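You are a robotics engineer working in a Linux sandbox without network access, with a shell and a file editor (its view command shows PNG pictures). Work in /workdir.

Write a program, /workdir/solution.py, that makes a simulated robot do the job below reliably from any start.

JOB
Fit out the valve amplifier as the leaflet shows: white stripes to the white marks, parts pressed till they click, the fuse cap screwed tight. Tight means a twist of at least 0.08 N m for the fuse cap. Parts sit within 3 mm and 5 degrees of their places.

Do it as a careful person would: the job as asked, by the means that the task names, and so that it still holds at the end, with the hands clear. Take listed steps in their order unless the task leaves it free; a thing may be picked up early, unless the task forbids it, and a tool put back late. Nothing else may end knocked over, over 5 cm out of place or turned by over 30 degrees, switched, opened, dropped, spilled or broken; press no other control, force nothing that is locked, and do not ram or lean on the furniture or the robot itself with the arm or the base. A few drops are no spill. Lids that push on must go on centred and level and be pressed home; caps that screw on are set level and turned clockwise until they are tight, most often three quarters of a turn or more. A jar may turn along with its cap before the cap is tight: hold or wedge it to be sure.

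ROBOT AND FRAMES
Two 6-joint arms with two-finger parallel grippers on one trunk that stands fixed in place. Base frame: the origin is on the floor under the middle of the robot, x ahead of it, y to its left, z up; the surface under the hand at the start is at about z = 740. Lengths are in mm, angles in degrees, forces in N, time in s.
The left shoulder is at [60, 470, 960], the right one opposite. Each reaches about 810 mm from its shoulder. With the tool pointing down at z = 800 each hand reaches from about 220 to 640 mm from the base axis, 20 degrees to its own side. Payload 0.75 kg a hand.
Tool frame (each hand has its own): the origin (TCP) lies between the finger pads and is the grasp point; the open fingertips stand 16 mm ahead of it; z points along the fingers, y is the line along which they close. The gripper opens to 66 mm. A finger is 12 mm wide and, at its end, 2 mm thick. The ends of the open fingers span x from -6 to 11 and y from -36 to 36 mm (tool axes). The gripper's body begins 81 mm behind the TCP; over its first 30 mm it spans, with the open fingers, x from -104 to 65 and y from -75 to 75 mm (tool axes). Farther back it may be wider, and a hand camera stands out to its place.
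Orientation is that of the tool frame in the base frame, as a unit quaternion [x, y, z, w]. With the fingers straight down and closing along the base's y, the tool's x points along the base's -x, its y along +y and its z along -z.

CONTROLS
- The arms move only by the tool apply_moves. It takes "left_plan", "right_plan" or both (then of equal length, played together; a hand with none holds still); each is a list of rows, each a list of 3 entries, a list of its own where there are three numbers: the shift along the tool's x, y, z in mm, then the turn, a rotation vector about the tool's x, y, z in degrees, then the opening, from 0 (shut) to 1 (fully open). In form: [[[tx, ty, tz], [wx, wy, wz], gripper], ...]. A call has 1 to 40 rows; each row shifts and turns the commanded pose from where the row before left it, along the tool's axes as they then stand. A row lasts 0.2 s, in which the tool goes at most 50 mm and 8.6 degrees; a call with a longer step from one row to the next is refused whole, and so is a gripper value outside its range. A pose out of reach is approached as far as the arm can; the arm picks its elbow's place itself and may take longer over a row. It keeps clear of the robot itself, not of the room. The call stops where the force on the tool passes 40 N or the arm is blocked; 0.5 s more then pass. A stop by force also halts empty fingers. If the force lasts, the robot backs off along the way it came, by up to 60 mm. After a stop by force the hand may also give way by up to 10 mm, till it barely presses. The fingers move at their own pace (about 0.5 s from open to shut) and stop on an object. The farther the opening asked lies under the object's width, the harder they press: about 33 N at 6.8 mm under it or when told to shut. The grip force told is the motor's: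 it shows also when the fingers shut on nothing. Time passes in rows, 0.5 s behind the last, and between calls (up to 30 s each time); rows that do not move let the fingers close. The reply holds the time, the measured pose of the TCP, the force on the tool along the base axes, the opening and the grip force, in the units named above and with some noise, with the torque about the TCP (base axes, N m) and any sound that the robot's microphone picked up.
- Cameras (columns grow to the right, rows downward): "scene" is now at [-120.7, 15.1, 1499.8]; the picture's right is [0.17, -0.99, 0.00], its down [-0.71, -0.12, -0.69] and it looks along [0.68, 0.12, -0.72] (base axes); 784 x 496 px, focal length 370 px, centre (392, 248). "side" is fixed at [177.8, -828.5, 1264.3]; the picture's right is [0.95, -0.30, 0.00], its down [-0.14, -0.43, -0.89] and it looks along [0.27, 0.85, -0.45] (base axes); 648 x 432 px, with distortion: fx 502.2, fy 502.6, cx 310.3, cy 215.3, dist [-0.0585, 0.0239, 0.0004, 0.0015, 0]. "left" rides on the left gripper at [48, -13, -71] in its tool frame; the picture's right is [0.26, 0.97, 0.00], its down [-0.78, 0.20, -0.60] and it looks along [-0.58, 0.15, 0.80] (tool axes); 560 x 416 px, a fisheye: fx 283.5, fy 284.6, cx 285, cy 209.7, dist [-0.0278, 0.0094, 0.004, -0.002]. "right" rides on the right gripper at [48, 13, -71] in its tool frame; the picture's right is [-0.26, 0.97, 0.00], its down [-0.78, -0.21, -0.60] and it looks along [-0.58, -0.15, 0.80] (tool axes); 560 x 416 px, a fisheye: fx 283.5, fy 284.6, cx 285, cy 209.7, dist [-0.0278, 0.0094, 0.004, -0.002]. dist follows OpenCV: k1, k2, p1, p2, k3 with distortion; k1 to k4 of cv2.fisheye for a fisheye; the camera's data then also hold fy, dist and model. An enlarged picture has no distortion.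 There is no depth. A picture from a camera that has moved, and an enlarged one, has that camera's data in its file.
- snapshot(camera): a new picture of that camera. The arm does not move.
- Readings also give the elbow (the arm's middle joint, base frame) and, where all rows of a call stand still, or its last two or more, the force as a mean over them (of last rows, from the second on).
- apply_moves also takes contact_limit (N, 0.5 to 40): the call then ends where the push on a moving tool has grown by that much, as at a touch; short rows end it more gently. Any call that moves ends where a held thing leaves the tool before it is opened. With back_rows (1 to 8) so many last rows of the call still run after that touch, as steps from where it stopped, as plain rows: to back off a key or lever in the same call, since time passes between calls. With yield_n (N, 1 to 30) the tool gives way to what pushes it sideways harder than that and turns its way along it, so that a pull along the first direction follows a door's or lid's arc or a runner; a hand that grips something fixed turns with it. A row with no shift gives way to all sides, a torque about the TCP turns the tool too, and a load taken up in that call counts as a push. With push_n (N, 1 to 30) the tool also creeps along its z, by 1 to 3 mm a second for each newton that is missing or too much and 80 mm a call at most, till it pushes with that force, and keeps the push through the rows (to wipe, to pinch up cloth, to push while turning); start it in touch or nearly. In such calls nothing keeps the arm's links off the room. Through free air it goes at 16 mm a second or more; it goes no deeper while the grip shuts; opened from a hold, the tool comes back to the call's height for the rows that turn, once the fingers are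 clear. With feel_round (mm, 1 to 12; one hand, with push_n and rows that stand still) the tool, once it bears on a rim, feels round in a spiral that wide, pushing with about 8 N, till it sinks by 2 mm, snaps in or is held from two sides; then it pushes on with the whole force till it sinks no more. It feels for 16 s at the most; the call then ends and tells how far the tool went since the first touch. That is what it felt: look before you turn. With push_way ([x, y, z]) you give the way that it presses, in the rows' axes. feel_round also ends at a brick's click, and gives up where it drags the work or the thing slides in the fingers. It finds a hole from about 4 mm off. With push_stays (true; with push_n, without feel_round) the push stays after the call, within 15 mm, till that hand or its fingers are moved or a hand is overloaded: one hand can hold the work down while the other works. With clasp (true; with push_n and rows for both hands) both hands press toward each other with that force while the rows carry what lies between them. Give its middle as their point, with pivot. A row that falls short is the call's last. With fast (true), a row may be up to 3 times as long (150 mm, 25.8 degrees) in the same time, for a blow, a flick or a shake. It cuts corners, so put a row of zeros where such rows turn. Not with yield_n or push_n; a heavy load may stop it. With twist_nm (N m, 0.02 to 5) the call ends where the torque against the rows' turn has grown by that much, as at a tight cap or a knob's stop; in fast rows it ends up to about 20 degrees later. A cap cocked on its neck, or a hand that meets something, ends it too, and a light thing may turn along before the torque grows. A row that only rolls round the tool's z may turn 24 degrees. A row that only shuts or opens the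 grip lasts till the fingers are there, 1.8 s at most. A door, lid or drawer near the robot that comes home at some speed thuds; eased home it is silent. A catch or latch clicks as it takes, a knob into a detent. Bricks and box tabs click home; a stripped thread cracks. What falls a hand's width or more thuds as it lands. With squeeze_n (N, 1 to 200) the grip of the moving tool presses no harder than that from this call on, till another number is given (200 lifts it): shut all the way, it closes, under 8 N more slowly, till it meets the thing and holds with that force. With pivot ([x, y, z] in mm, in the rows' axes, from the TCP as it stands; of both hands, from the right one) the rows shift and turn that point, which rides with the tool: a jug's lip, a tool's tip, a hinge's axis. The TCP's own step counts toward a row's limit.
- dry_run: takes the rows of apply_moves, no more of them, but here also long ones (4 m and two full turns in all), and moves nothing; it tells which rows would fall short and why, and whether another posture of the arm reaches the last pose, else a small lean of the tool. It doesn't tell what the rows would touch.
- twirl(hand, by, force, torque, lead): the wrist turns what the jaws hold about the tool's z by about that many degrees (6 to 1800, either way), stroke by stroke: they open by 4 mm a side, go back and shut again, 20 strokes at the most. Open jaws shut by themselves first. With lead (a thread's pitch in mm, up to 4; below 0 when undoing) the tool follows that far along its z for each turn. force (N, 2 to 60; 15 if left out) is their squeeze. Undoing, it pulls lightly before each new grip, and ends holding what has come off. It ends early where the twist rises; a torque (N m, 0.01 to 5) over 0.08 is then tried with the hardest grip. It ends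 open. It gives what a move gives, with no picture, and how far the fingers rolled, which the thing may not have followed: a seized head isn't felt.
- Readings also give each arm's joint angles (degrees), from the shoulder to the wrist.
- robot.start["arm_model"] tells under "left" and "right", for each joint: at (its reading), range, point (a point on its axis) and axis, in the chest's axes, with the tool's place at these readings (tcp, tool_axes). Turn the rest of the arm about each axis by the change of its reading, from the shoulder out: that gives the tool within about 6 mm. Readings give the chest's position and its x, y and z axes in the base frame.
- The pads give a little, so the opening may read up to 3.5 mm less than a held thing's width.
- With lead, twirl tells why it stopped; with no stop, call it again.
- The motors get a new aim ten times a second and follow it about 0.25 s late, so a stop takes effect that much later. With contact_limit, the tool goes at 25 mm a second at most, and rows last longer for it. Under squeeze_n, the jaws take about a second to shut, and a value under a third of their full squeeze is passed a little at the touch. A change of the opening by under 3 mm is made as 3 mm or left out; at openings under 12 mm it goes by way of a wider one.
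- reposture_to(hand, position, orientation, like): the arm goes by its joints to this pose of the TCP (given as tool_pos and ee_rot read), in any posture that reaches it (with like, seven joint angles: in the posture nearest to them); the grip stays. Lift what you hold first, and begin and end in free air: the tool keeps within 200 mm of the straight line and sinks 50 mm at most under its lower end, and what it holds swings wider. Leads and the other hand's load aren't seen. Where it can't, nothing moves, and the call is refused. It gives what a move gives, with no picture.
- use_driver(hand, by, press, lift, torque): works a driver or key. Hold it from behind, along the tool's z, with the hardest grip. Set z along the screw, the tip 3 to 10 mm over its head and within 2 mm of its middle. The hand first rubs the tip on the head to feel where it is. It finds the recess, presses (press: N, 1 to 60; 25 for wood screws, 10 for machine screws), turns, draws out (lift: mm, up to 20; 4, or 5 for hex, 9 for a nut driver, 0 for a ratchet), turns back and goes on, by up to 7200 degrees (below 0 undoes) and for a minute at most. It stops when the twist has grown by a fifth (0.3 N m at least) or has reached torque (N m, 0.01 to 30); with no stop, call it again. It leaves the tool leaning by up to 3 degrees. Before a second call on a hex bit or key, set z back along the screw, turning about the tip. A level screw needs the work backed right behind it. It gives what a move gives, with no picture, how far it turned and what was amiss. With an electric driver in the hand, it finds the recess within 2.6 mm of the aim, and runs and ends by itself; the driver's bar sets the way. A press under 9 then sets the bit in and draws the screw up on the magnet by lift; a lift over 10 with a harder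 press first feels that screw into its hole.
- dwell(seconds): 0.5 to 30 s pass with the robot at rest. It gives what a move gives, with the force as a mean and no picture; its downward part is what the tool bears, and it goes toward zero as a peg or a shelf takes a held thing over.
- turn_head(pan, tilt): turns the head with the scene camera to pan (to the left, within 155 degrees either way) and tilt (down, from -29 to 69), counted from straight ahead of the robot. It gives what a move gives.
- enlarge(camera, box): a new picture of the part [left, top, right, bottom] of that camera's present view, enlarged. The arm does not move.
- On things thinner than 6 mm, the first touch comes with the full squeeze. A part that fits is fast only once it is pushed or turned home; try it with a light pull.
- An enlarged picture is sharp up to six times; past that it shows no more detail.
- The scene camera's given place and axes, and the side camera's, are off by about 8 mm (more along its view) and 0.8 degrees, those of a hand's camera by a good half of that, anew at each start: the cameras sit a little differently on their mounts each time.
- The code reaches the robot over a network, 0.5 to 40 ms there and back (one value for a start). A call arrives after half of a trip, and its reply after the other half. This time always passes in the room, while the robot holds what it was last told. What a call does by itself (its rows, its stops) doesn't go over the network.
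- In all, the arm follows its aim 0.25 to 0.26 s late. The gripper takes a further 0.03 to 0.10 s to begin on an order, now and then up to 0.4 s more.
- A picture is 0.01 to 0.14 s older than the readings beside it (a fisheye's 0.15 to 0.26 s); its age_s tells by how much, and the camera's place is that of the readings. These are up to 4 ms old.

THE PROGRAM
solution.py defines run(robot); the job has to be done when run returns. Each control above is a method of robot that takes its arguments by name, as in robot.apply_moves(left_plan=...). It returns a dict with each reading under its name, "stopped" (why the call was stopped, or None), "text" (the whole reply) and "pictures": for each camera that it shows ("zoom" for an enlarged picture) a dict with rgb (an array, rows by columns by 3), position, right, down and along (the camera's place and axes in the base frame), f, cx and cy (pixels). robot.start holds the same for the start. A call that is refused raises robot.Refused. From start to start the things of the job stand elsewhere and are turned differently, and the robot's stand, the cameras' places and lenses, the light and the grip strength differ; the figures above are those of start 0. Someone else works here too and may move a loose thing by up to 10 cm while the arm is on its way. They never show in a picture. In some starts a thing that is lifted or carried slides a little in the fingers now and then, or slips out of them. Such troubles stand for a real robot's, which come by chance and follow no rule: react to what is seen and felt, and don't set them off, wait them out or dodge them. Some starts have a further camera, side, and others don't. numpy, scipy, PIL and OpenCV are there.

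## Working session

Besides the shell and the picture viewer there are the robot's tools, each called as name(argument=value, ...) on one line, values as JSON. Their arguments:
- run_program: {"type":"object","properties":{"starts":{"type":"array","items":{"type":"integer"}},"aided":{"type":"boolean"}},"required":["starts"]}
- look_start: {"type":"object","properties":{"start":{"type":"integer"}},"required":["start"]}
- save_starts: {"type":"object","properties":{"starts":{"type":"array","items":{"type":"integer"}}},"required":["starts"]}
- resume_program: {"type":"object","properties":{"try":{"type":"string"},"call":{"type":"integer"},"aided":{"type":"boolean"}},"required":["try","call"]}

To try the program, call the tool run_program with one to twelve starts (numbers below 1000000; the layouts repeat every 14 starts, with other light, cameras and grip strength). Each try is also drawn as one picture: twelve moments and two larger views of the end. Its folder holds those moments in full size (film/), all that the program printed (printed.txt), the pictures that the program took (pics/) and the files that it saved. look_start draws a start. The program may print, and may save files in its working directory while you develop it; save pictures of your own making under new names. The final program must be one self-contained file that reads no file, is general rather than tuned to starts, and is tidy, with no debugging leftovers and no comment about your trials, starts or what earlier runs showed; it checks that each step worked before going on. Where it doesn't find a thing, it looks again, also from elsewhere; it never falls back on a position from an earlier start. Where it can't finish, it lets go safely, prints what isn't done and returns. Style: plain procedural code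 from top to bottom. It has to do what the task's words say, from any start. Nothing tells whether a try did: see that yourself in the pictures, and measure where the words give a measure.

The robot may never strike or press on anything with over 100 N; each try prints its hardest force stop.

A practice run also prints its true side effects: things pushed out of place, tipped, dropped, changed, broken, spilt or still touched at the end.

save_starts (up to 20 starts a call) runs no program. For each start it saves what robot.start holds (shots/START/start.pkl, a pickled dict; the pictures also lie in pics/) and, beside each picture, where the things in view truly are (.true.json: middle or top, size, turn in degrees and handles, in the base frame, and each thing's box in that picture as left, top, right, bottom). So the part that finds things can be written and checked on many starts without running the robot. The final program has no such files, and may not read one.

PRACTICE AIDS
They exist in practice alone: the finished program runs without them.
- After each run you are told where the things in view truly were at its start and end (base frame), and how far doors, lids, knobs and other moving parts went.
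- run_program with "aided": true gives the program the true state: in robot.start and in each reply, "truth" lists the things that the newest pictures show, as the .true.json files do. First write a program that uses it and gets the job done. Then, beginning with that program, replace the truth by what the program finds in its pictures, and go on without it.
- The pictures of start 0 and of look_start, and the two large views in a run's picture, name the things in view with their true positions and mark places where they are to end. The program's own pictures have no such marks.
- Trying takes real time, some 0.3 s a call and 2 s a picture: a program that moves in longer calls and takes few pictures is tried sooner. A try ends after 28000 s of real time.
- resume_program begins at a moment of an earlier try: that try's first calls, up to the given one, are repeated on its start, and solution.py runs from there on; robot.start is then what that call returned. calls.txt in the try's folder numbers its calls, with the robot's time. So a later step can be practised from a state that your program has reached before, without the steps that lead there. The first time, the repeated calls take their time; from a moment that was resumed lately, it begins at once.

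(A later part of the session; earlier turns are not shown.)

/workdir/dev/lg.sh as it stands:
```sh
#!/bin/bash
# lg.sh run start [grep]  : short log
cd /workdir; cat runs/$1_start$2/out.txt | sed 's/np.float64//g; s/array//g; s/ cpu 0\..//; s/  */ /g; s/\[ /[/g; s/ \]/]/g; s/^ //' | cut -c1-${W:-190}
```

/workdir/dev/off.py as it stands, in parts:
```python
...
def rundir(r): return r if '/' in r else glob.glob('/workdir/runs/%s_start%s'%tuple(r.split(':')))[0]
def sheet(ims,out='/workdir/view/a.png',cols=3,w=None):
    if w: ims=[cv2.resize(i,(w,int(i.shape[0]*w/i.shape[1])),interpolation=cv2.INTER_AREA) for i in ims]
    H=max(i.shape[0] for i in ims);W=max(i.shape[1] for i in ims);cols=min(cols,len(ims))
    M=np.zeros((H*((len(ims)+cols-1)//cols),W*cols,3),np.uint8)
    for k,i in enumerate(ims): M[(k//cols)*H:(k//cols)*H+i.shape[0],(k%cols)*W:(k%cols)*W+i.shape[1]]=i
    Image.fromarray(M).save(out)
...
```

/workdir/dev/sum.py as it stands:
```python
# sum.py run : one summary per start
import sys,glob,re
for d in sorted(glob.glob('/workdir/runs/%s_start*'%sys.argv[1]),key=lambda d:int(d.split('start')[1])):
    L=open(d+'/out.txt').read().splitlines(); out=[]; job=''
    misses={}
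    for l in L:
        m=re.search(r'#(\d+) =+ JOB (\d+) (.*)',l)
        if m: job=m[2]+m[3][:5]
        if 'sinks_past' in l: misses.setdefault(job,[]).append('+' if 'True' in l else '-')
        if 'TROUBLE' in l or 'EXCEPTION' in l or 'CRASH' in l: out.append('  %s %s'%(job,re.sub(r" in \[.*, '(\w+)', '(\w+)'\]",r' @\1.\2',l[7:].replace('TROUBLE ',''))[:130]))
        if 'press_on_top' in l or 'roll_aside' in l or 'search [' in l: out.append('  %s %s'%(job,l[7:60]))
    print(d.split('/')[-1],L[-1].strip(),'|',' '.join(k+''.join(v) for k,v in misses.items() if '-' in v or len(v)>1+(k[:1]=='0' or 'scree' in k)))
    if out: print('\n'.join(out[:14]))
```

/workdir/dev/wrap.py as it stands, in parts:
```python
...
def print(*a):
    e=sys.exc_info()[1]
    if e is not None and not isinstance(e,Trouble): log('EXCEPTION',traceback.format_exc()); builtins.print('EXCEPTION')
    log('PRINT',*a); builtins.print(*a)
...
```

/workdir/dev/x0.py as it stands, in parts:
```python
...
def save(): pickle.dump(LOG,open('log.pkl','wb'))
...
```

View /workdir/runs/044_start293/film.png

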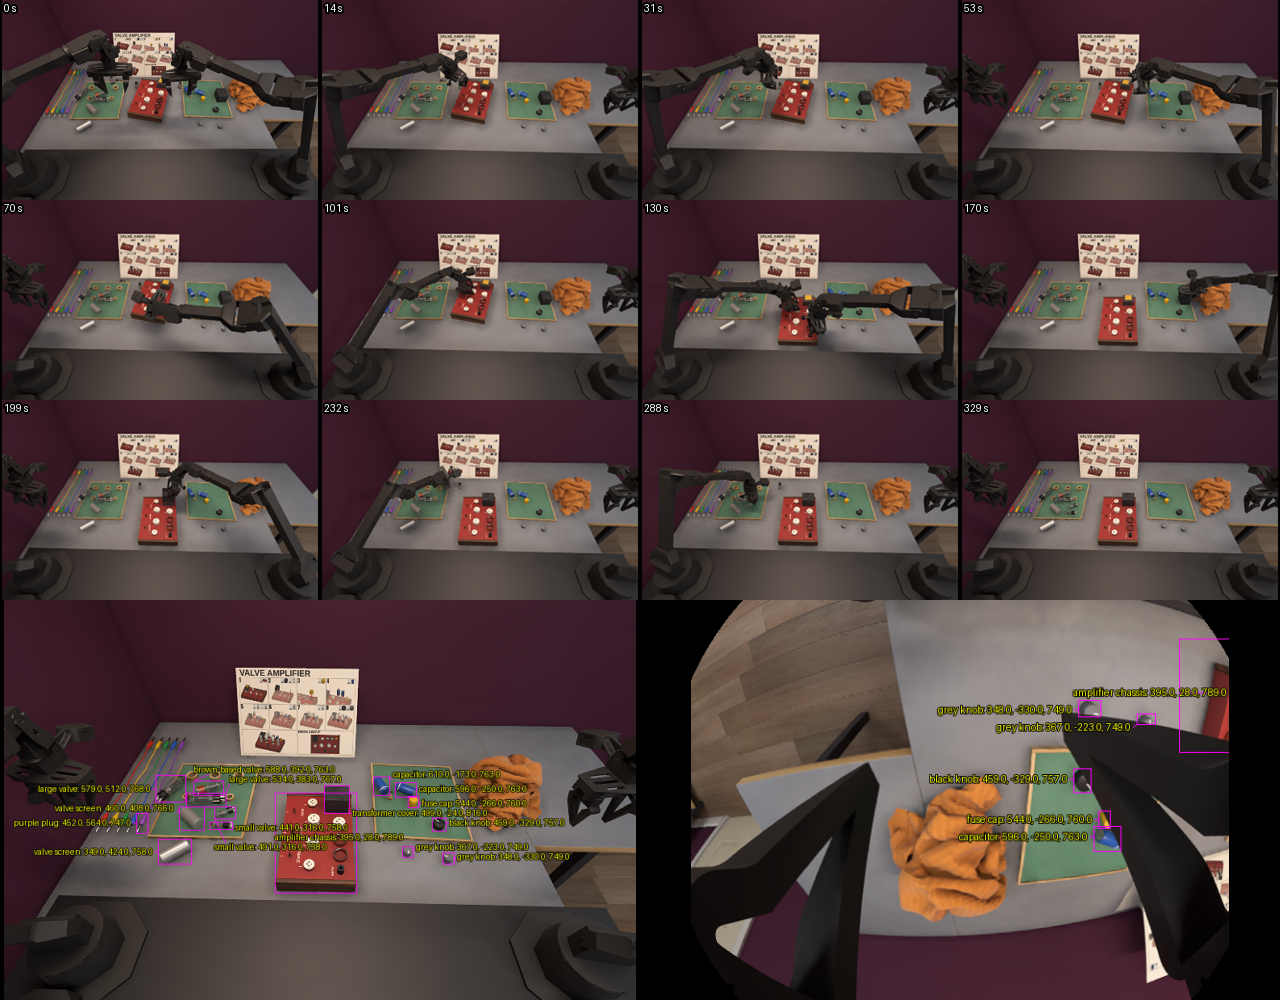

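run_program(starts=[300,301,302,303,304,305,306,307,308,309])

```text
start 300: the program ran to its end; ended at 1368 s after 786 calls; force stops 1, the hardest at 40 N; side effects: none; picture: runs/045_start300/film.png
truly, at the start (base frame, mm): amplifier chassis middle [550.0, 60.0, 789.0], turned -90.0 degrees; fuse middle [567.0, -172.0, 764.0], turned -89.0 degrees; transformer cover middle [572.0, -293.0, 776.0], turned -137.0 degrees; large valve middle [528.0, 446.0, 767.0], turned 42.0 degrees; large valve middle [685.0, 267.0, 768.0], turned -179.0 degrees; brown-based valve middle [675.0, 366.0, 762.0], turned 143.0 degrees; small valve middle [557.0, 251.0, 762.0], turned -140.0 degrees; small valve middle [624.0, 416.0, 758.0], turned 175.0 degrees; valve screen middle [453.0, 365.0, 766.0], turned 39.0 degrees; valve screen middle [353.0, 465.0, 758.0], turned 80.0 degrees; capacitor middle [691.0, -313.0, 763.0], turned 147.0 degrees; capacitor middle [677.0, -209.0, 763.0], turned 73.0 degrees; grey knob middle [334.0, -69.0, 749.0], turned 38.0 degrees; black knob middle [375.0, -346.0, 749.0], turned -81.0 degrees; grey knob middle [457.0, -346.0, 757.0], turned 164.0 degrees; fuse cap middle [616.0, -165.0, 760.0], turned 57.0 degrees
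truly, at the end (base frame, mm): amplifier chassis middle [343.0, 55.0, 789.0], turned -90.0 degrees; fuse middle [405.0, -63.0, 804.0], turned -179.0 degrees; transformer cover middle [395.0, 159.0, 816.0], turned 89.0 degrees; large valve middle [331.0, 95.0, 848.0], turned -89.0 degrees; large valve middle [331.0, 15.0, 848.0], turned -90.0 degrees; brown-based valve middle [403.0, 85.0, 838.0], turned -90.0 degrees; small valve middle [325.0, -50.0, 824.0], turned -88.0 degrees; small valve middle [325.0, 160.0, 824.0], turned -90.0 degrees; valve screen middle [325.0, 160.0, 826.0], turned 86.0 degrees; valve screen middle [325.0, -50.0, 826.0], turned -89.0 degrees; capacitor middle [405.0, -18.0, 818.0], turned -29.0 degrees; capacitor middle [405.0, 30.0, 818.0], turned 70.0 degrees; grey knob middle [273.0, -20.0, 800.0], turned -90.0 degrees; black knob middle [273.0, 55.0, 800.0], turned -90.0 degrees; grey knob middle [273.0, 130.0, 800.0], turned -91.0 degrees; fuse cap middle [405.0, -63.0, 813.0], turned -30.0 degrees
Trouble: a move was stopped (stopped in row 4 (right hand): the force on the tool passed its limit at 40 N (the readings are from after the stop); the commanded pose is now the measured one).
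The amplifier is fitted out.

start 301: the program ran to its end; ended at 1387 s after 811 calls; force stops 0; side effects: none; picture: runs/045_start301/film.png
truly, at the start (base frame, mm): amplifier chassis middle [547.0, 84.0, 789.0], turned 178.0 degrees; fuse middle [531.0, -199.0, 764.0], turned -81.0 degrees; transformer cover middle [641.0, -214.0, 776.0], turned -150.0 degrees; large valve middle [520.0, 263.0, 771.0], turned 140.0 degrees; large valve middle [613.0, 469.0, 767.0], turned 141.0 degrees; brown-based valve middle [713.0, 437.0, 766.0], turned -84.0 degrees; small valve middle [669.0, 331.0, 758.0], turned -144.0 degrees; small valve middle [568.0, 340.0, 758.0], turned 83.0 degrees; valve screen middle [485.0, 374.0, 766.0], turned -17.0 degrees; valve screen middle [319.0, 233.0, 758.0], turned -95.0 degrees; capacitor middle [687.0, -307.0, 763.0], turned 123.0 degrees; capacitor middle [642.0, -367.0, 763.0], turned 98.0 degrees; grey knob middle [392.0, -83.0, 749.0], turned 66.0 degrees; black knob middle [469.0, -307.0, 757.0], turned 124.0 degrees; grey knob middle [462.0, -411.0, 757.0], turned -35.0 degrees; fuse cap middle [549.0, -356.0, 760.0], turned -154.0 degrees
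truly, at the end (base frame, mm): amplifier chassis middle [400.0, 28.0, 789.0], turned -179.0 degrees; fuse middle [283.0, -35.0, 804.0], turned 99.0 degrees; transformer cover middle [506.0, -22.0, 816.0], turned 1.0 degrees; large valve middle [440.0, 40.0, 848.0], turned -179.0 degrees; large valve middle [360.0, 40.0, 848.0], turned -179.0 degrees; brown-based valve middle [431.0, -32.0, 838.0], turned -179.0 degrees; small valve middle [295.0, 45.0, 824.0], turned -179.0 degrees; small valve middle [505.0, 47.0, 824.0], turned -180.0 degrees; valve screen middle [295.0, 45.0, 826.0], turned 106.0 degrees; valve screen middle [505.0, 47.0, 826.0], turned 39.0 degrees; capacitor middle [328.0, -35.0, 818.0], turned -33.0 degrees; capacitor middle [376.0, -34.0, 818.0], turned -76.0 degrees; grey knob middle [475.0, 99.0, 800.0], turned -180.0 degrees; black knob middle [400.0, 98.0, 800.0], turned -179.0 degrees; grey knob middle [325.0, 97.0, 800.0], turned -180.0 degrees; fuse cap middle [283.0, -35.0, 813.0], turned 33.0 degrees
The amplifier is fitted out.

start 302: the program ran to its end; ended at 1409 s after 810 calls; force stops 0; side effects: none; picture: runs/045_start302/film.png
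truly, at the start (base frame, mm): amplifier chassis middle [554.0, 2.0, 789.0], turned -92.0 degrees; fuse middle [571.0, -240.0, 764.0], turned -93.0 degrees; transformer cover middle [635.0, -257.0, 776.0], turned 0.0 degrees; large valve middle [685.0, 419.0, 767.0], turned -173.0 degrees; large valve middle [704.0, 245.0, 768.0], turned 90.0 degrees; brown-based valve middle [583.0, 318.0, 763.0], turned -138.0 degrees; small valve middle [523.0, 264.0, 758.0], turned 150.0 degrees; small valve middle [531.0, 308.0, 758.0], turned 120.0 degrees; valve screen middle [353.0, 454.0, 758.0], turned 78.0 degrees; valve screen middle [327.0, 277.0, 758.0], turned -107.0 degrees; capacitor middle [699.0, -253.0, 763.0], turned -65.0 degrees; capacitor middle [530.0, -413.0, 763.0], turned -141.0 degrees; grey knob middle [338.0, -143.0, 749.0], turned 88.0 degrees; black knob middle [463.0, -302.0, 757.0], turned -67.0 degrees; grey knob middle [356.0, -362.0, 749.0], turned 101.0 degrees; fuse cap middle [538.0, -308.0, 760.0], turned -87.0 degrees
truly, at the end (base frame, mm): amplifier chassis middle [343.0, 23.0, 789.0], turned -89.0 degrees; fuse middle [406.0, -94.0, 804.0], turned 177.0 degrees; transformer cover middle [394.0, 128.0, 816.0], turned -89.0 degrees; large valve middle [332.0, -17.0, 848.0], turned -89.0 degrees; large valve middle [331.0, 63.0, 848.0], turned -89.0 degrees; brown-based valve middle [403.0, 54.0, 838.0], turned -90.0 degrees; small valve middle [324.0, 128.0, 824.0], turned -90.0 degrees; small valve middle [326.0, -82.0, 824.0], turned -89.0 degrees; valve screen middle [326.0, -82.0, 826.0], turned -90.0 degrees; valve screen middle [324.0, 128.0, 826.0], turned 57.0 degrees; capacitor middle [406.0, -49.0, 818.0], turned -146.0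 degrees; capacitor middle [405.0, -1.0, 818.0], turned 176.0 degrees; grey knob middle [274.0, -53.0, 800.0], turned -89.0 degrees; black knob middle [273.0, 22.0, 800.0], turned -89.0 degrees; grey knob middle [272.0, 97.0, 800.0], turned -90.0 degrees; fuse cap middle [407.0, -94.0, 813.0], turned -174.0 degrees
The amplifier is fitted out.

start 303: the program ran to its end; ended at 1377 s after 832 calls; force stops 0; side effects: none; picture: runs/045_start303/film.png
truly, at the start (base frame, mm): amplifier chassis middle [549.0, 43.0, 789.0], turned 170.0 degrees; fuse middle [556.0, -175.0, 764.0], turned -87.0 degrees; transformer cover middle [530.0, -337.0, 776.0], turned -34.0 degrees; large valve middle [708.0, 431.0, 773.0], turned 63.0 degrees; large valve middle [574.0, 292.0, 767.0], turned 95.0 degrees; brown-based valve middle [556.0, 357.0, 763.0], turned 75.0 degrees; small valve middle [530.0, 437.0, 758.0], turned -121.0 degrees; small valve middle [599.0, 392.0, 758.0], turned -173.0 degrees; valve screen middle [290.0, 249.0, 758.0], turned 94.0 degrees; valve screen middle [297.0, 428.0, 758.0], turned 105.0 degrees; capacitor middle [660.0, -164.0, 763.0], turned -96.0 degrees; capacitor middle [708.0, -350.0, 763.0], turned -173.0 degrees; grey knob middle [463.0, -144.0, 757.0], turned 161.0 degrees; black knob middle [470.0, -248.0, 757.0], turned 76.0 degrees; grey knob middle [357.0, -284.0, 749.0], turned 59.0 degrees; fuse cap middle [576.0, -215.0, 760.0], turned -150.0 degrees
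truly, at the end (base frame, mm): amplifier chassis middle [394.0, 23.0, 789.0], turned 177.0 degrees; fuse middle [274.0, -33.0, 804.0], turned 90.0 degrees; transformer cover middle [495.0, -34.0, 816.0], turned -3.0 degrees; large valve middle [355.0, 37.0, 848.0], turned 177.0 degrees; large valve middle [435.0, 33.0, 848.0], turned 178.0 degrees; brown-based valve middle [421.0, -38.0, 838.0], turned 178.0 degrees; small valve middle [290.0, 46.0, 824.0], turned 177.0 degrees; small valve middle [500.0, 37.0, 824.0], turned 176.0 degrees; valve screen middle [500.0, 37.0, 826.0], turned 117.0 degrees; valve screen middle [290.0, 46.0, 826.0], turned 162.0 degrees; capacitor middle [366.0, -38.0, 818.0], turned -43.0 degrees; capacitor middle [318.0, -35.0, 818.0], turned -103.0 degrees; grey knob middle [472.0, 90.0, 800.0], turned 177.0 degrees; black knob middle [397.0, 93.0, 800.0], turned 176.0 degrees; grey knob middle [322.0, 97.0, 800.0], turned 178.0 degrees; fuse cap middle [274.0, -33.0, 813.0], turned -69.0 degrees
The amplifier is fitted out.

start 304: the program ran to its end; ended at 1314 s after 747 calls; force stops 0; side effects: none; picture: runs/045_start304/film.png
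truly, at the start (base frame, mm): amplifier chassis middle [528.0, 93.0, 789.0], turned -2.0 degrees; fuse middle [560.0, -168.0, 764.0], turned -89.0 degrees; transformer cover middle [599.0, -306.0, 776.0], turned 87.0 degrees; large valve middle [549.0, 415.0, 767.0], turned -104.0 degrees; large valve middle [745.0, 379.0, 764.0], turned -67.0 degrees; brown-based valve middle [585.0, 255.0, 766.0], turned -129.0 degrees; small valve middle [545.0, 369.0, 758.0], turned -54.0 degrees; small valve middle [719.0, 322.0, 762.0], turned -82.0 degrees; valve screen middle [339.0, 278.0, 758.0], turned -63.0 degrees; valve screen middle [354.0, 383.0, 758.0], turned 114.0 degrees; capacitor middle [614.0, -179.0, 763.0], turned -91.0 degrees; capacitor middle [672.0, -343.0, 763.0], turned -168.0 degrees; grey knob middle [507.0, -192.0, 757.0], turned 41.0 degrees; black knob middle [450.0, -304.0, 757.0], turned 36.0 degrees; grey knob middle [345.0, -365.0, 749.0], turned -108.0 degrees; fuse cap middle [641.0, -240.0, 760.0], turned 169.0 degrees
truly, at the end (base frame, mm): amplifier chassis middle [398.0, 38.0, 789.0], turned -1.0 degrees; fuse middle [517.0, 99.0, 804.0], turned -120.0 degrees; transformer cover middle [294.0, 92.0, 816.0], turned 179.0 degrees; large valve middle [358.0, 27.0, 848.0], turned -1.0 degrees; large valve middle [438.0, 26.0, 848.0], turned 0.0 degrees; brown-based valve middle [369.0, 99.0, 838.0], turned 0.0 degrees; small valve middle [293.0, 22.0, 824.0], turned -1.0 degrees; small valve middle [503.0, 19.0, 824.0], turned 0.0 degrees; valve screen middle [503.0, 19.0, 826.0], turned 121.0 degrees; valve screen middle [293.0, 22.0, 826.0], turned 121.0 degrees; capacitor middle [472.0, 99.0, 818.0], turned -130.0 degrees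; capacitor middle [424.0, 99.0, 818.0], turned 37.0 degrees; grey knob middle [322.0, -31.0, 800.0], turned 0.0 degrees; black knob middle [397.0, -32.0, 800.0], turned -1.0 degrees; grey knob middle [472.0, -33.0, 800.0], turned 0.0 degrees; fuse cap middle [517.0, 99.0, 813.0], turned 132.0 degrees
The amplifier is fitted out.

start 305: the program ran to its end; ended at 1441 s after 845 calls; force stops 0; side effects: none; picture: runs/045_start305/film.png
truly, at the start (base frame, mm): amplifier chassis middle [553.0, 47.0, 789.0], turned -88.0 degrees; fuse middle [570.0, -187.0, 764.0], turned -93.0 degrees; transformer cover middle [542.0, -354.0, 776.0], turned -151.0 degrees; large valve middle [585.0, 456.0, 767.0], turned 121.0 degrees; large valve middle [702.0, 277.0, 768.0], turned 33.0 degrees; brown-based valve middle [599.0, 328.0, 763.0], turned 152.0 degrees; small valve middle [553.0, 341.0, 758.0], turned 94.0 degrees; small valve middle [751.0, 375.0, 750.0], turned 47.0 degrees; valve screen middle [366.0, 334.0, 758.0], turned 93.0 degrees; valve screen middle [308.0, 222.0, 758.0], turned 162.0 degrees; capacitor middle [659.0, -264.0, 763.0], turned 122.0 degrees; capacitor middle [674.0, -356.0, 763.0], turned -174.0 degrees; grey knob middle [363.0, -106.0, 749.0], turned -82.0 degrees; black knob middle [465.0, -261.0, 757.0], turned -113.0 degrees; grey knob middle [327.0, -264.0, 749.0], turned 101.0 degrees; fuse cap middle [583.0, -153.0, 760.0], turned -83.0 degrees
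truly, at the end (base frame, mm): amplifier chassis middle [341.0, 45.0, 789.0], turned -90.0 degrees; fuse middle [403.0, -73.0, 804.0], turned 177.0 degrees; transformer cover middle [394.0, 150.0, 816.0], turned 90.0 degrees; large valve middle [329.0, 85.0, 848.0], turned -89.0 degrees; large valve middle [329.0, 5.0, 848.0], turned -90.0 degrees; brown-based valve middle [401.0, 75.0, 838.0], turned -90.0 degrees; small valve middle [323.0, 150.0, 824.0], turned -90.0 degrees; small valve middle [323.0, -60.0, 824.0], turned -90.0 degrees; valve screen middle [323.0, -60.0, 826.0], turned 77.0 degrees; valve screen middle [323.0, 150.0, 826.0], turned 164.0 degrees; capacitor middle [403.0, -28.0, 818.0], turned -139.0 degrees; capacitor middle [403.0, 20.0, 818.0], turned -136.0 degrees; grey knob middle [271.0, 120.0, 800.0], turned -91.0 degrees; black knob middle [271.0, 45.0, 800.0], turned -90.0 degrees; grey knob middle [271.0, -30.0, 800.0], turned -90.0 degrees; fuse cap middle [403.0, -73.0, 813.0], turned -169.0 degrees
Trouble: the screen was not taken over.
Trouble: the grasp on the black knob missed.
The amplifier is fitted out.

start 306: the program ran to its end; ended at 1384 s after 771 calls; force stops 0; side effects: none; picture: runs/045_start306/film.png
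truly, at the start (base frame, mm): amplifier chassis middle [545.0, 50.0, 789.0], turned -89.0 degrees; fuse middle [570.0, -175.0, 764.0], turned -90.0 degrees; transformer cover middle [574.0, -361.0, 776.0], turned -87.0 degrees; large valve middle [522.0, 281.0, 768.0], turned -152.0 degrees; large valve middle [707.0, 365.0, 768.0], turned 81.0 degrees; brown-based valve middle [602.0, 345.0, 763.0], turned -166.0 degrees; small valve middle [566.0, 336.0, 758.0], turned -133.0 degrees; small valve middle [643.0, 223.0, 750.0], turned -88.0 degrees; valve screen middle [450.0, 496.0, 765.0], turned -104.0 degrees; valve screen middle [448.0, 445.0, 765.0], turned 48.0 degrees; capacitor middle [623.0, -190.0, 763.0], turned 117.0 degrees; capacitor middle [703.0, -195.0, 763.0], turned 152.0 degrees; grey knob middle [311.0, -122.0, 749.0], turned 67.0 degrees; black knob middle [452.0, -289.0, 757.0], turned -94.0 degrees; grey knob middle [460.0, -371.0, 757.0], turned 129.0 degrees; fuse cap middle [625.0, -299.0, 760.0], turned -14.0 degrees
truly, at the end (base frame, mm): amplifier chassis middle [343.0, 52.0, 789.0], turned -91.0 degrees; fuse middle [404.0, -66.0, 804.0], turned -180.0 degrees; transformer cover middle [396.0, 156.0, 816.0], turned 89.0 degrees; large valve middle [331.0, 92.0, 848.0], turned -91.0 degrees; large valve middle [331.0, 12.0, 848.0], turned -90.0 degrees; brown-based valve middle [403.0, 81.0, 838.0], turned -90.0 degrees; small valve middle [324.0, -53.0, 824.0], turned -90.0 degrees; small valve middle [326.0, 157.0, 824.0], turned -91.0 degrees; valve screen middle [324.0, -53.0, 826.0], turned -76.0 degrees; valve screen middle [326.0, 157.0, 826.0], turned -166.0 degrees; capacitor middle [405.0, 26.0, 819.0], turned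 138.0 degrees; capacitor middle [404.0, -22.0, 818.0], turned -162.0 degrees; grey knob middle [272.0, -22.0, 800.0], turned -90.0 degrees; black knob middle [273.0, 53.0, 800.0], turned -91.0 degrees; grey knob middle [274.0, 128.0, 800.0], turned -91.0 degrees; fuse cap middle [404.0, -67.0, 813.0], turned -106.0 degrees
Trouble: the large valve is not to be seen in the hand.
The amplifier is fitted out.

start 307: the program ran to its end; ended at 1391 s after 825 calls; force stops 0; side effects: none; picture: runs/045_start307/film.png
truly, at the start (base frame, mm): amplifier chassis middle [541.0, 63.0, 789.0], turned 169.0 degrees; fuse middle [567.0, -198.0, 764.0], turned -92.0 degrees; transformer cover middle [559.0, -380.0, 776.0], turned -87.0 degrees; large valve middle [535.0, 383.0, 767.0], turned -5.0 degrees; large valve middle [579.0, 512.0, 768.0], turned 64.0 degrees; brown-based valve middle [588.0, 392.0, 762.0], turned -145.0 degrees; small valve middle [686.0, 171.0, 750.0], turned -89.0 degrees; small valve middle [731.0, 294.0, 750.0], turned -178.0 degrees; valve screen middle [460.0, 408.0, 766.0], turned -40.0 degrees; valve screen middle [349.0, 424.0, 758.0], turned -51.0 degrees; capacitor middle [611.0, -176.0, 763.0], turned -46.0 degrees; capacitor middle [598.0, -251.0, 763.0], turned -107.0 degrees; grey knob middle [367.0, -223.0, 749.0], turned -87.0 degrees; black knob middle [459.0, -329.0, 757.0], turned 129.0 degrees; grey knob middle [348.0, -330.0, 749.0], turned 166.0 degrees; fuse cap middle [544.0, -266.0, 760.0], turned 131.0 degrees
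truly, at the end (base frame, mm): amplifier chassis middle [395.0, 27.0, 789.0], turned -179.0 degrees; fuse middle [278.0, -36.0, 804.0], turned 148.0 degrees; transformer cover middle [499.0, -24.0, 816.0], turned 1.0 degrees; large valve middle [355.0, 39.0, 848.0], turned -179.0 degrees; large valve middle [435.0, 40.0, 848.0], turned -179.0 degrees; brown-based valve middle [426.0, -32.0, 838.0], turned -179.0 degrees; small valve middle [290.0, 44.0, 824.0], turned -179.0 degrees; small valve middle [500.0, 47.0, 824.0], turned -179.0 degrees; valve screen middle [290.0, 44.0, 826.0], turned 105.0 degrees; valve screen middle [500.0, 47.0, 826.0], turned 120.0 degrees; capacitor middle [323.0, -36.0, 818.0], turned -136.0 degrees; capacitor middle [371.0, -34.0, 818.0], turned -74.0 degrees; grey knob middle [469.0, 99.0, 800.0], turned -179.0 degrees; black knob middle [394.0, 97.0, 800.0], turned -180.0 degrees; grey knob middle [319.0, 96.0, 800.0], turned 180.0 degrees; fuse cap middle [278.0, -36.0, 813.0], turned -42.0 degrees
The amplifier is fitted out.

start 308: the program ran to its end; ended at 1347 s after 796 calls; force stops 1, the hardest at 40 N; side effects: none; picture: runs/045_start308/film.png
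truly, at the start (base frame, mm): amplifier chassis middle [620.0, 65.0, 789.0], turned 91.0 degrees; fuse middle [555.0, -180.0, 764.0], turned -90.0 degrees; transformer cover middle [598.0, -350.0, 776.0], turned 171.0 degrees; large valve middle [577.0, 293.0, 767.0], turned 38.0 degrees; large valve middle [684.0, 298.0, 767.0], turned -158.0 degrees; brown-based valve middle [708.0, 477.0, 765.0], turned 171.0 degrees; small valve middle [571.0, 358.0, 758.0], turned -146.0 degrees; small valve middle [594.0, 449.0, 758.0], turned -35.0 degrees; valve screen middle [468.0, 372.0, 766.0], turned -107.0 degrees; valve screen middle [319.0, 301.0, 758.0], turned -102.0 degrees; capacitor middle [523.0, -269.0, 763.0], turned -98.0 degrees; capacitor middle [571.0, -231.0, 763.0], turned -79.0 degrees; grey knob middle [311.0, -138.0, 749.0], turned -17.0 degrees; black knob middle [318.0, -238.0, 749.0], turned 93.0 degrees; grey knob middle [436.0, -377.0, 757.0], turned -26.0 degrees; fuse cap middle [654.0, -225.0, 760.0], turned -150.0 degrees
truly, at the end (base frame, mm): amplifier chassis middle [349.0, 50.0, 789.0], turned 90.0 degrees; fuse middle [287.0, 169.0, 804.0], turned 1.0 degrees; transformer cover middle [298.0, -54.0, 816.0], turned 90.0 degrees; large valve middle [361.0, 10.0, 848.0], turned 90.0 degrees; large valve middle [361.0, 90.0, 848.0], turned 90.0 degrees; brown-based valve middle [289.0, 21.0, 838.0], turned 90.0 degrees; small valve middle [367.0, -55.0, 824.0], turned 89.0 degrees; small valve middle [368.0, 155.0, 824.0], turned 89.0 degrees; valve screen middle [368.0, 155.0, 826.0], turned 152.0 degrees; valve screen middle [367.0, -55.0, 826.0], turned -54.0 degrees; capacitor middle [287.0, 123.0, 818.0], turned -78.0 degrees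; capacitor middle [288.0, 75.0, 818.0], turned -82.0 degrees; grey knob middle [419.0, 125.0, 800.0], turned 90.0 degrees; black knob middle [419.0, 50.0, 800.0], turned 89.0 degrees; grey knob middle [419.0, -25.0, 800.0], turned 91.0 degrees; fuse cap middle [288.0, 169.0, 813.0], turned -145.0 degrees
Trouble: a move was stopped (stopped in row 4 (right hand): the force on the tool passed its limit at 40 N (the readings are from after the stop); the commanded pose is now the measured one).
The amplifier is fitted out.

start 309: the program ran to its end; ended at 1383 s after 788 calls; force stops 0; side effects: none; picture: runs/045_start309/film.png
truly, at the start (base frame, mm): amplifier chassis middle [602.0, 58.0, 789.0], turned -95.0 degrees; fuse middle [558.0, -207.0, 764.0], turned -91.0 degrees; transformer cover middle [554.0, -362.0, 776.0], turned -91.0 degrees; large valve middle [628.0, 436.0, 767.0], turned -137.0 degrees; large valve middle [532.0, 294.0, 767.0], turned -9.0 degrees; brown-based valve middle [787.0, 455.0, 755.0], turned 177.0 degrees; small valve middle [759.0, 403.0, 750.0], turned -116.0 degrees; small valve middle [557.0, 374.0, 758.0], turned -11.0 degrees; valve screen middle [446.0, 413.0, 766.0], turned 100.0 degrees; valve screen middle [331.0, 275.0, 758.0], turned 68.0 degrees; capacitor middle [602.0, -184.0, 763.0], turned -39.0 degrees; capacitor middle [676.0, -284.0, 763.0], turned -106.0 degrees; grey knob middle [426.0, -109.0, 749.0], turned -131.0 degrees; black knob middle [508.0, -283.0, 757.0], turned 77.0 degrees; grey knob middle [471.0, -338.0, 757.0], turned 39.0 degrees; fuse cap middle [645.0, -382.0, 760.0], turned -104.0 degrees
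truly, at the end (base frame, mm): amplifier chassis middle [346.0, 26.0, 789.0], turned -90.0 degrees; fuse middle [408.0, -92.0, 804.0], turned 179.0 degrees; transformer cover middle [396.0, 131.0, 816.0], turned 89.0 degrees; large valve middle [334.0, -14.0, 848.0], turned -89.0 degrees; large valve middle [333.0, 66.0, 848.0], turned -90.0 degrees; brown-based valve middle [405.0, 56.0, 838.0], turned -89.0 degrees; small valve middle [328.0, -79.0, 824.0], turned -90.0 degrees; small valve middle [327.0, 131.0, 824.0], turned -88.0 degrees; valve screen middle [328.0, -79.0, 826.0], turned -32.0 degrees; valve screen middle [327.0, 131.0, 826.0], turned -131.0 degrees; capacitor middle [408.0, 1.0, 818.0], turned -138.0 degrees; capacitor middle [408.0, -47.0, 818.0], turned -110.0 degrees; grey knob middle [276.0, -49.0, 800.0], turned -90.0 degrees; black knob middle [276.0, 26.0, 800.0], turned -90.0 degrees; grey knob middle [275.0, 101.0, 800.0], turned -91.0 degrees; fuse cap middle [408.0, -92.0, 813.0], turned 114.0 degrees
The amplifier is fitted out.
```

```bash
cd /workdir; python dev/sum.py 045 | cut -c1-220; ls runs/045_start300 runs/045_start300/film; for s in 300 308; do W=260 sh dev/lg.sh 045 $s | grep -a -B10 -A6 "TROUBLE" | cut -c1-260; echo; done
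```

```text
045_start300 1367.8 #786 END cpu 178.02 | 
  11large #667 a move was stopped (stopped in row 4 (right hand): the force on the tool passed its limit at 40 N (the readings are from afte
  11large #693 press_on_top []  cpu 0.4
045_start301 1387.0 #811 END cpu 155.42 | 
045_start302 1408.8 #810 END cpu 183.33 | 7brown---+
  4capac #271 search []  cpu 1.8
  5small #381 press_on_top []  cpu 0.4
045_start303 1377.1 #832 END cpu 157.24 | 0trans+-+
045_start304 1314.5 #747 END cpu 218.33 | 13grey ++
045_start305 1440.5 #845 END cpu 185.22 | 0trans+++
  8scree #514 the screen was not taken over @pass_on.hand_over
  12black #754 the grasp on the black knob missed @take.pick_up
045_start306 1383.7 #771 END cpu 249.92 | 14grey -+
  10large #585 the large valve is not to be seen in the hand @seat_part.pass_rim
045_start307 1390.8 #825 END cpu 169.90 | 0trans+---+
045_start308 1347.1 #796 END cpu 170.45 | 2fuse ++
  6small #398 a move was stopped (stopped in row 4 (right hand): the force on the tool passed its limit at 40 N (the readings are from afte
  6small #419 press_on_top []  cpu 0.4
045_start309 1383.1 #788 END cpu 174.38 | 11large-+
runs/045_start300:
calls.txt
ck0089.pkl
ck0109.pkl
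ck0137.pkl
ck0146.pkl
ck0164.pkl
ck0186.pkl
ck0200.pkl
ck0229.pkl
ck0252.pkl
ck0266.pkl
ck0295.pkl
ck0315.pkl
ck0341.pkl
ck0364.pkl
ck0389.pkl
ck0409.pkl
ck0439.pkl
ck0461.pkl
ck0485.pkl
ck0516.pkl
ck0542.pkl
ck0570.pkl
ck0593.pkl
ck0617.pkl
ck0643.pkl
ck0678.pkl
ck0693.pkl
ck0702.pkl
ck0716.pkl
ck0723.pkl
ck0743.pkl
ck0764.pkl
film
film.png
out.txt
pics
printed.txt
solution.py
survey0044.jpg
survey0089.jpg
survey0678.jpg
v

runs/045_start300/film:
00_0s.png
01_32s.png
02_71s.png
03_146s.png
04_231s.png
05_322s.png
06_465s.png
07_648s.png
08_846s.png
09_1044s.png
10_1219s.png
11_1368s.png
1186.1 #658 fit v193 right chassis_fit score 0.92 sup 203 moved [0.9 0.5 -0.8 0.3 -0.2 -0.1]
1186.1 #660 fit v195 scene chassis_fit score 0.88 sup 249 moved [0.1 0. -0.2 -0. 0. -0.]
1186.1 #660 fit v194 right load_seen score 0.54 sup 98 moved [0.2 -0.5 1.8 -0.3 -0.1 -0.]
1186.1 #660 LOAD views 2 foot [0.2 0.2 13.1] lean [0.2 0.5] change [0.2 -0.5 1.8 -0.3 -0.1 -0.]
1189.2 #661 bear_down ['right', -2] (([-2.8, 5.4, 11. , 0.8, 1.1, -0.8]), 'F', ([5.1, 7.8, 16.3]), 'w', 40.2)
1190.5 #662 bear_down ['right', (6.0), 5] (([-1.6, 3.6, 11. , 0.4, 0.7, -0.9]), 'F', ([5.3, 8.7, 16.6]), 'w', 40.4)
1191.9 #663 bear_down ['right', (6.0), 10] (([-1.3, 3.3, 10.9, 0.3, 0.6, -1.1]), 'F', ([5.9, 8.2, 19.7]), 'w', 40.4)
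1193.2 #664 bear_down ['right', (5.9), 15] (([-1.1, 3.3, 10.9, 0.4, 0.5, -1.1]), 'F', ([2.5, 4.8, 24.3]), 'w', 40.4)
1194.5 #665 bear_down ['right', (5.9), 20] (([-1. , 3.3, 10.8, 0.4, 0.5, -1.3]), 'F', ([4.3, 8.6, 31.2]), 'w', 40.4)
1194.5 #666 TEXT apply_moves stopped in row 4 (right hand): the force on the tool passed its limit at 40 N (the readings are from after the stop); the commanded pose is now the measured one stopped in row 4 (right hand): the force on the tool passed its limit 
1196.5 #667 TROUBLE a move was stopped (stopped in row 4 (right hand): the force on the tool passed its limit at 40 N (the readings are from after the stop); the commanded pose is now the measured one) in ['press_home', 'bear_down', 'play', 'play', 'play']
1196.5 #667 PRINT Trouble: a move was stopped (stopped in row 4 (right hand): the force on the tool passed its limit at 40 N (the readings are from after the stop); the commanded pose is now the measured one).
1204.2 #672 fit v196 scene check_chassis score 0.91 sup 305 moved [0.1 -0.1 0. 0. 0. -0.]
1204.2 #672 check_chassis [] ((0.2), ([347.4, 55.2, 788. , 0. , 0. , -90.]))
1204.2 #678 survey 2s 3 of 3 black k/s73(379,-345) grey kn/s78(460,-345) grey kn/s78(339,-122)
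1204.2 #678 ======== JOB 11 large valve
1204.2 #678 CHECKPOINT job 11

666.8 #389 fit v116 right chassis_fit score 0.79 sup 153 moved [0. 0.7 0.2 0.1 -0.2 0.2]
666.8 #391 fit v118 scene chassis_fit score 0.86 sup 200 moved [-0.2 0.3 0.3 -0. 0.1 0.]
666.8 #391 fit v117 right load_seen score 0.63 sup 49 moved [2.4 -1.1 -0. -1.6 -3.8 -0.]
666.8 #391 LOAD views 2 foot [0.2 -0.2 3.1] lean [-3.3 1.8] change [2.4 -1.1 -0. -1.6 -3.8 -0.]
669.1 #392 bear_down ['right', -2] (([0.1, -0.3, 3.8, -0.3, -0.3, 0.2]), 'F', ([-1.6, -1.7, 6.7]), 'w', 18.8)
670.5 #393 bear_down ['right', (-1.2), 5] (([0.1, -0.5, 3.4, -0.4, -0. , 0.3]), 'F', ([2.6, 4.3, 11.1]), 'w', 18.8)
671.8 #394 bear_down ['right', (-1.6), 10] (([-0.5, -0.3, 3.3, -0.6, 0.3, 0.5]), 'F', ([5.4, 10.5, 15.5]), 'w', 18.6)
673.1 #395 bear_down ['right', (-1.7), 15] (([-1.6, -0.1, 3.2, -1.2, 0.7, 1.1]), 'F', ([4.4, 10.5, 19.8]), 'w', 18.4)
674.4 #396 bear_down ['right', (-1.8), 20] (([-3. , 0.6, 3.2, -1. , 1.3, 1.2]), 'F', ([6.1, 9.3, 23.]), 'w', 18.6)
674.4 #397 TEXT apply_moves stopped in row 4 (right hand): the force on the tool passed its limit at 40 N (the readings are from after the stop); the commanded pose is now the measured one stopped in row 4 (right hand): the force on the tool passed its limit a
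676.4 #398 TROUBLE a move was stopped (stopped in row 4 (right hand): the force on the tool passed its limit at 40 N (the readings are from after the stop); the commanded pose is now the measured one) in ['press_home', 'bear_down', 'play', 'play', 'play']
676.4 #398 PRINT Trouble: a move was stopped (stopped in row 4 (right hand): the force on the tool passed its limit at 40 N (the readings are from after the stop); the commanded pose is now the measured one).
684.8 #403 fit v119 scene check_chassis score 0.87 sup 380 moved [-0.1 0.2 -0. -0. -0. 0.1]
684.8 #403 check_chassis [] ((0.4), ([345.9, 58.8, 788. , 0. , 0. , 90.9]))
684.8 #409 survey 9s 8 of 8 black k/s76(319,-231) brown-b/l54(718,521) large v/l60(663,275) large v/l56(606,326) screen/l61(496,372) screen/l58(304,271) grey kn/s82(439,-368) grey kn/s78(310,-131)
684.8 #409 ======== JOB 6 small valve
684.8 #409 CHECKPOINT job 6
```

```bash
cd /workdir; cat > dev/ends.py <<'E'
import sys,glob,numpy as np,cv2
from PIL import Image
ims=[]
for d in sorted(glob.glob('/workdir/runs/%s_start*'%sys.argv[1])):
    im=np.array(Image.open(sorted(glob.glob(d+'/film/11_*'))[0]).convert('RGB'))
    r,g,b=im.astype(float).transpose(2,0,1)
    red=((r>1.9*g)&(r>1.9*b)&(r>70)&(g<1.35*b+8)).astype(np.uint8); red[:int(im.shape[0]*.42)]=0
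    red=cv2.morphologyEx(red,cv2.MORPH_CLOSE,np.ones((15,15),np.uint8))
    n,l,s,c=cv2.connectedComponentsWithStats(red); k=1+np.argmax(s[1:,4]); x,y=c[k].astype(int)
    c=im[max(y-85,0):y+65,max(x-85,0):x+85]; c=cv2.resize(c,(425,375),interpolation=cv2.INTER_CUBIC)
    cv2.putText(c,d.split('start')[1],(5,22),0,0.8,(255,255,0),2); ims.append(c)
while len(ims)%4: ims.append(0*ims[0])
Image.fromarray(np.vstack([np.hstack(ims[i:i+4]) for i in range(0,len(ims),4)])).save('/workdir/view/a.png')
E
python dev/ends.py 045; python -c "
from PIL import Image; print(Image.open('/workdir/runs/045_start300/film/11_1368s.png').size)"; tail -5 runs/045_start300/calls.txt; ls runs/045_start300/pics | tail -3
```

```text
(640, 400)
782 1358.2 s apply_moves
783 1359.7 s apply_moves
784 1360.6 s apply_moves
785 1362.0 s apply_moves
786 1367.8 s apply_moves
832_zoom.png
833_zoom.json
833_zoom.png
```

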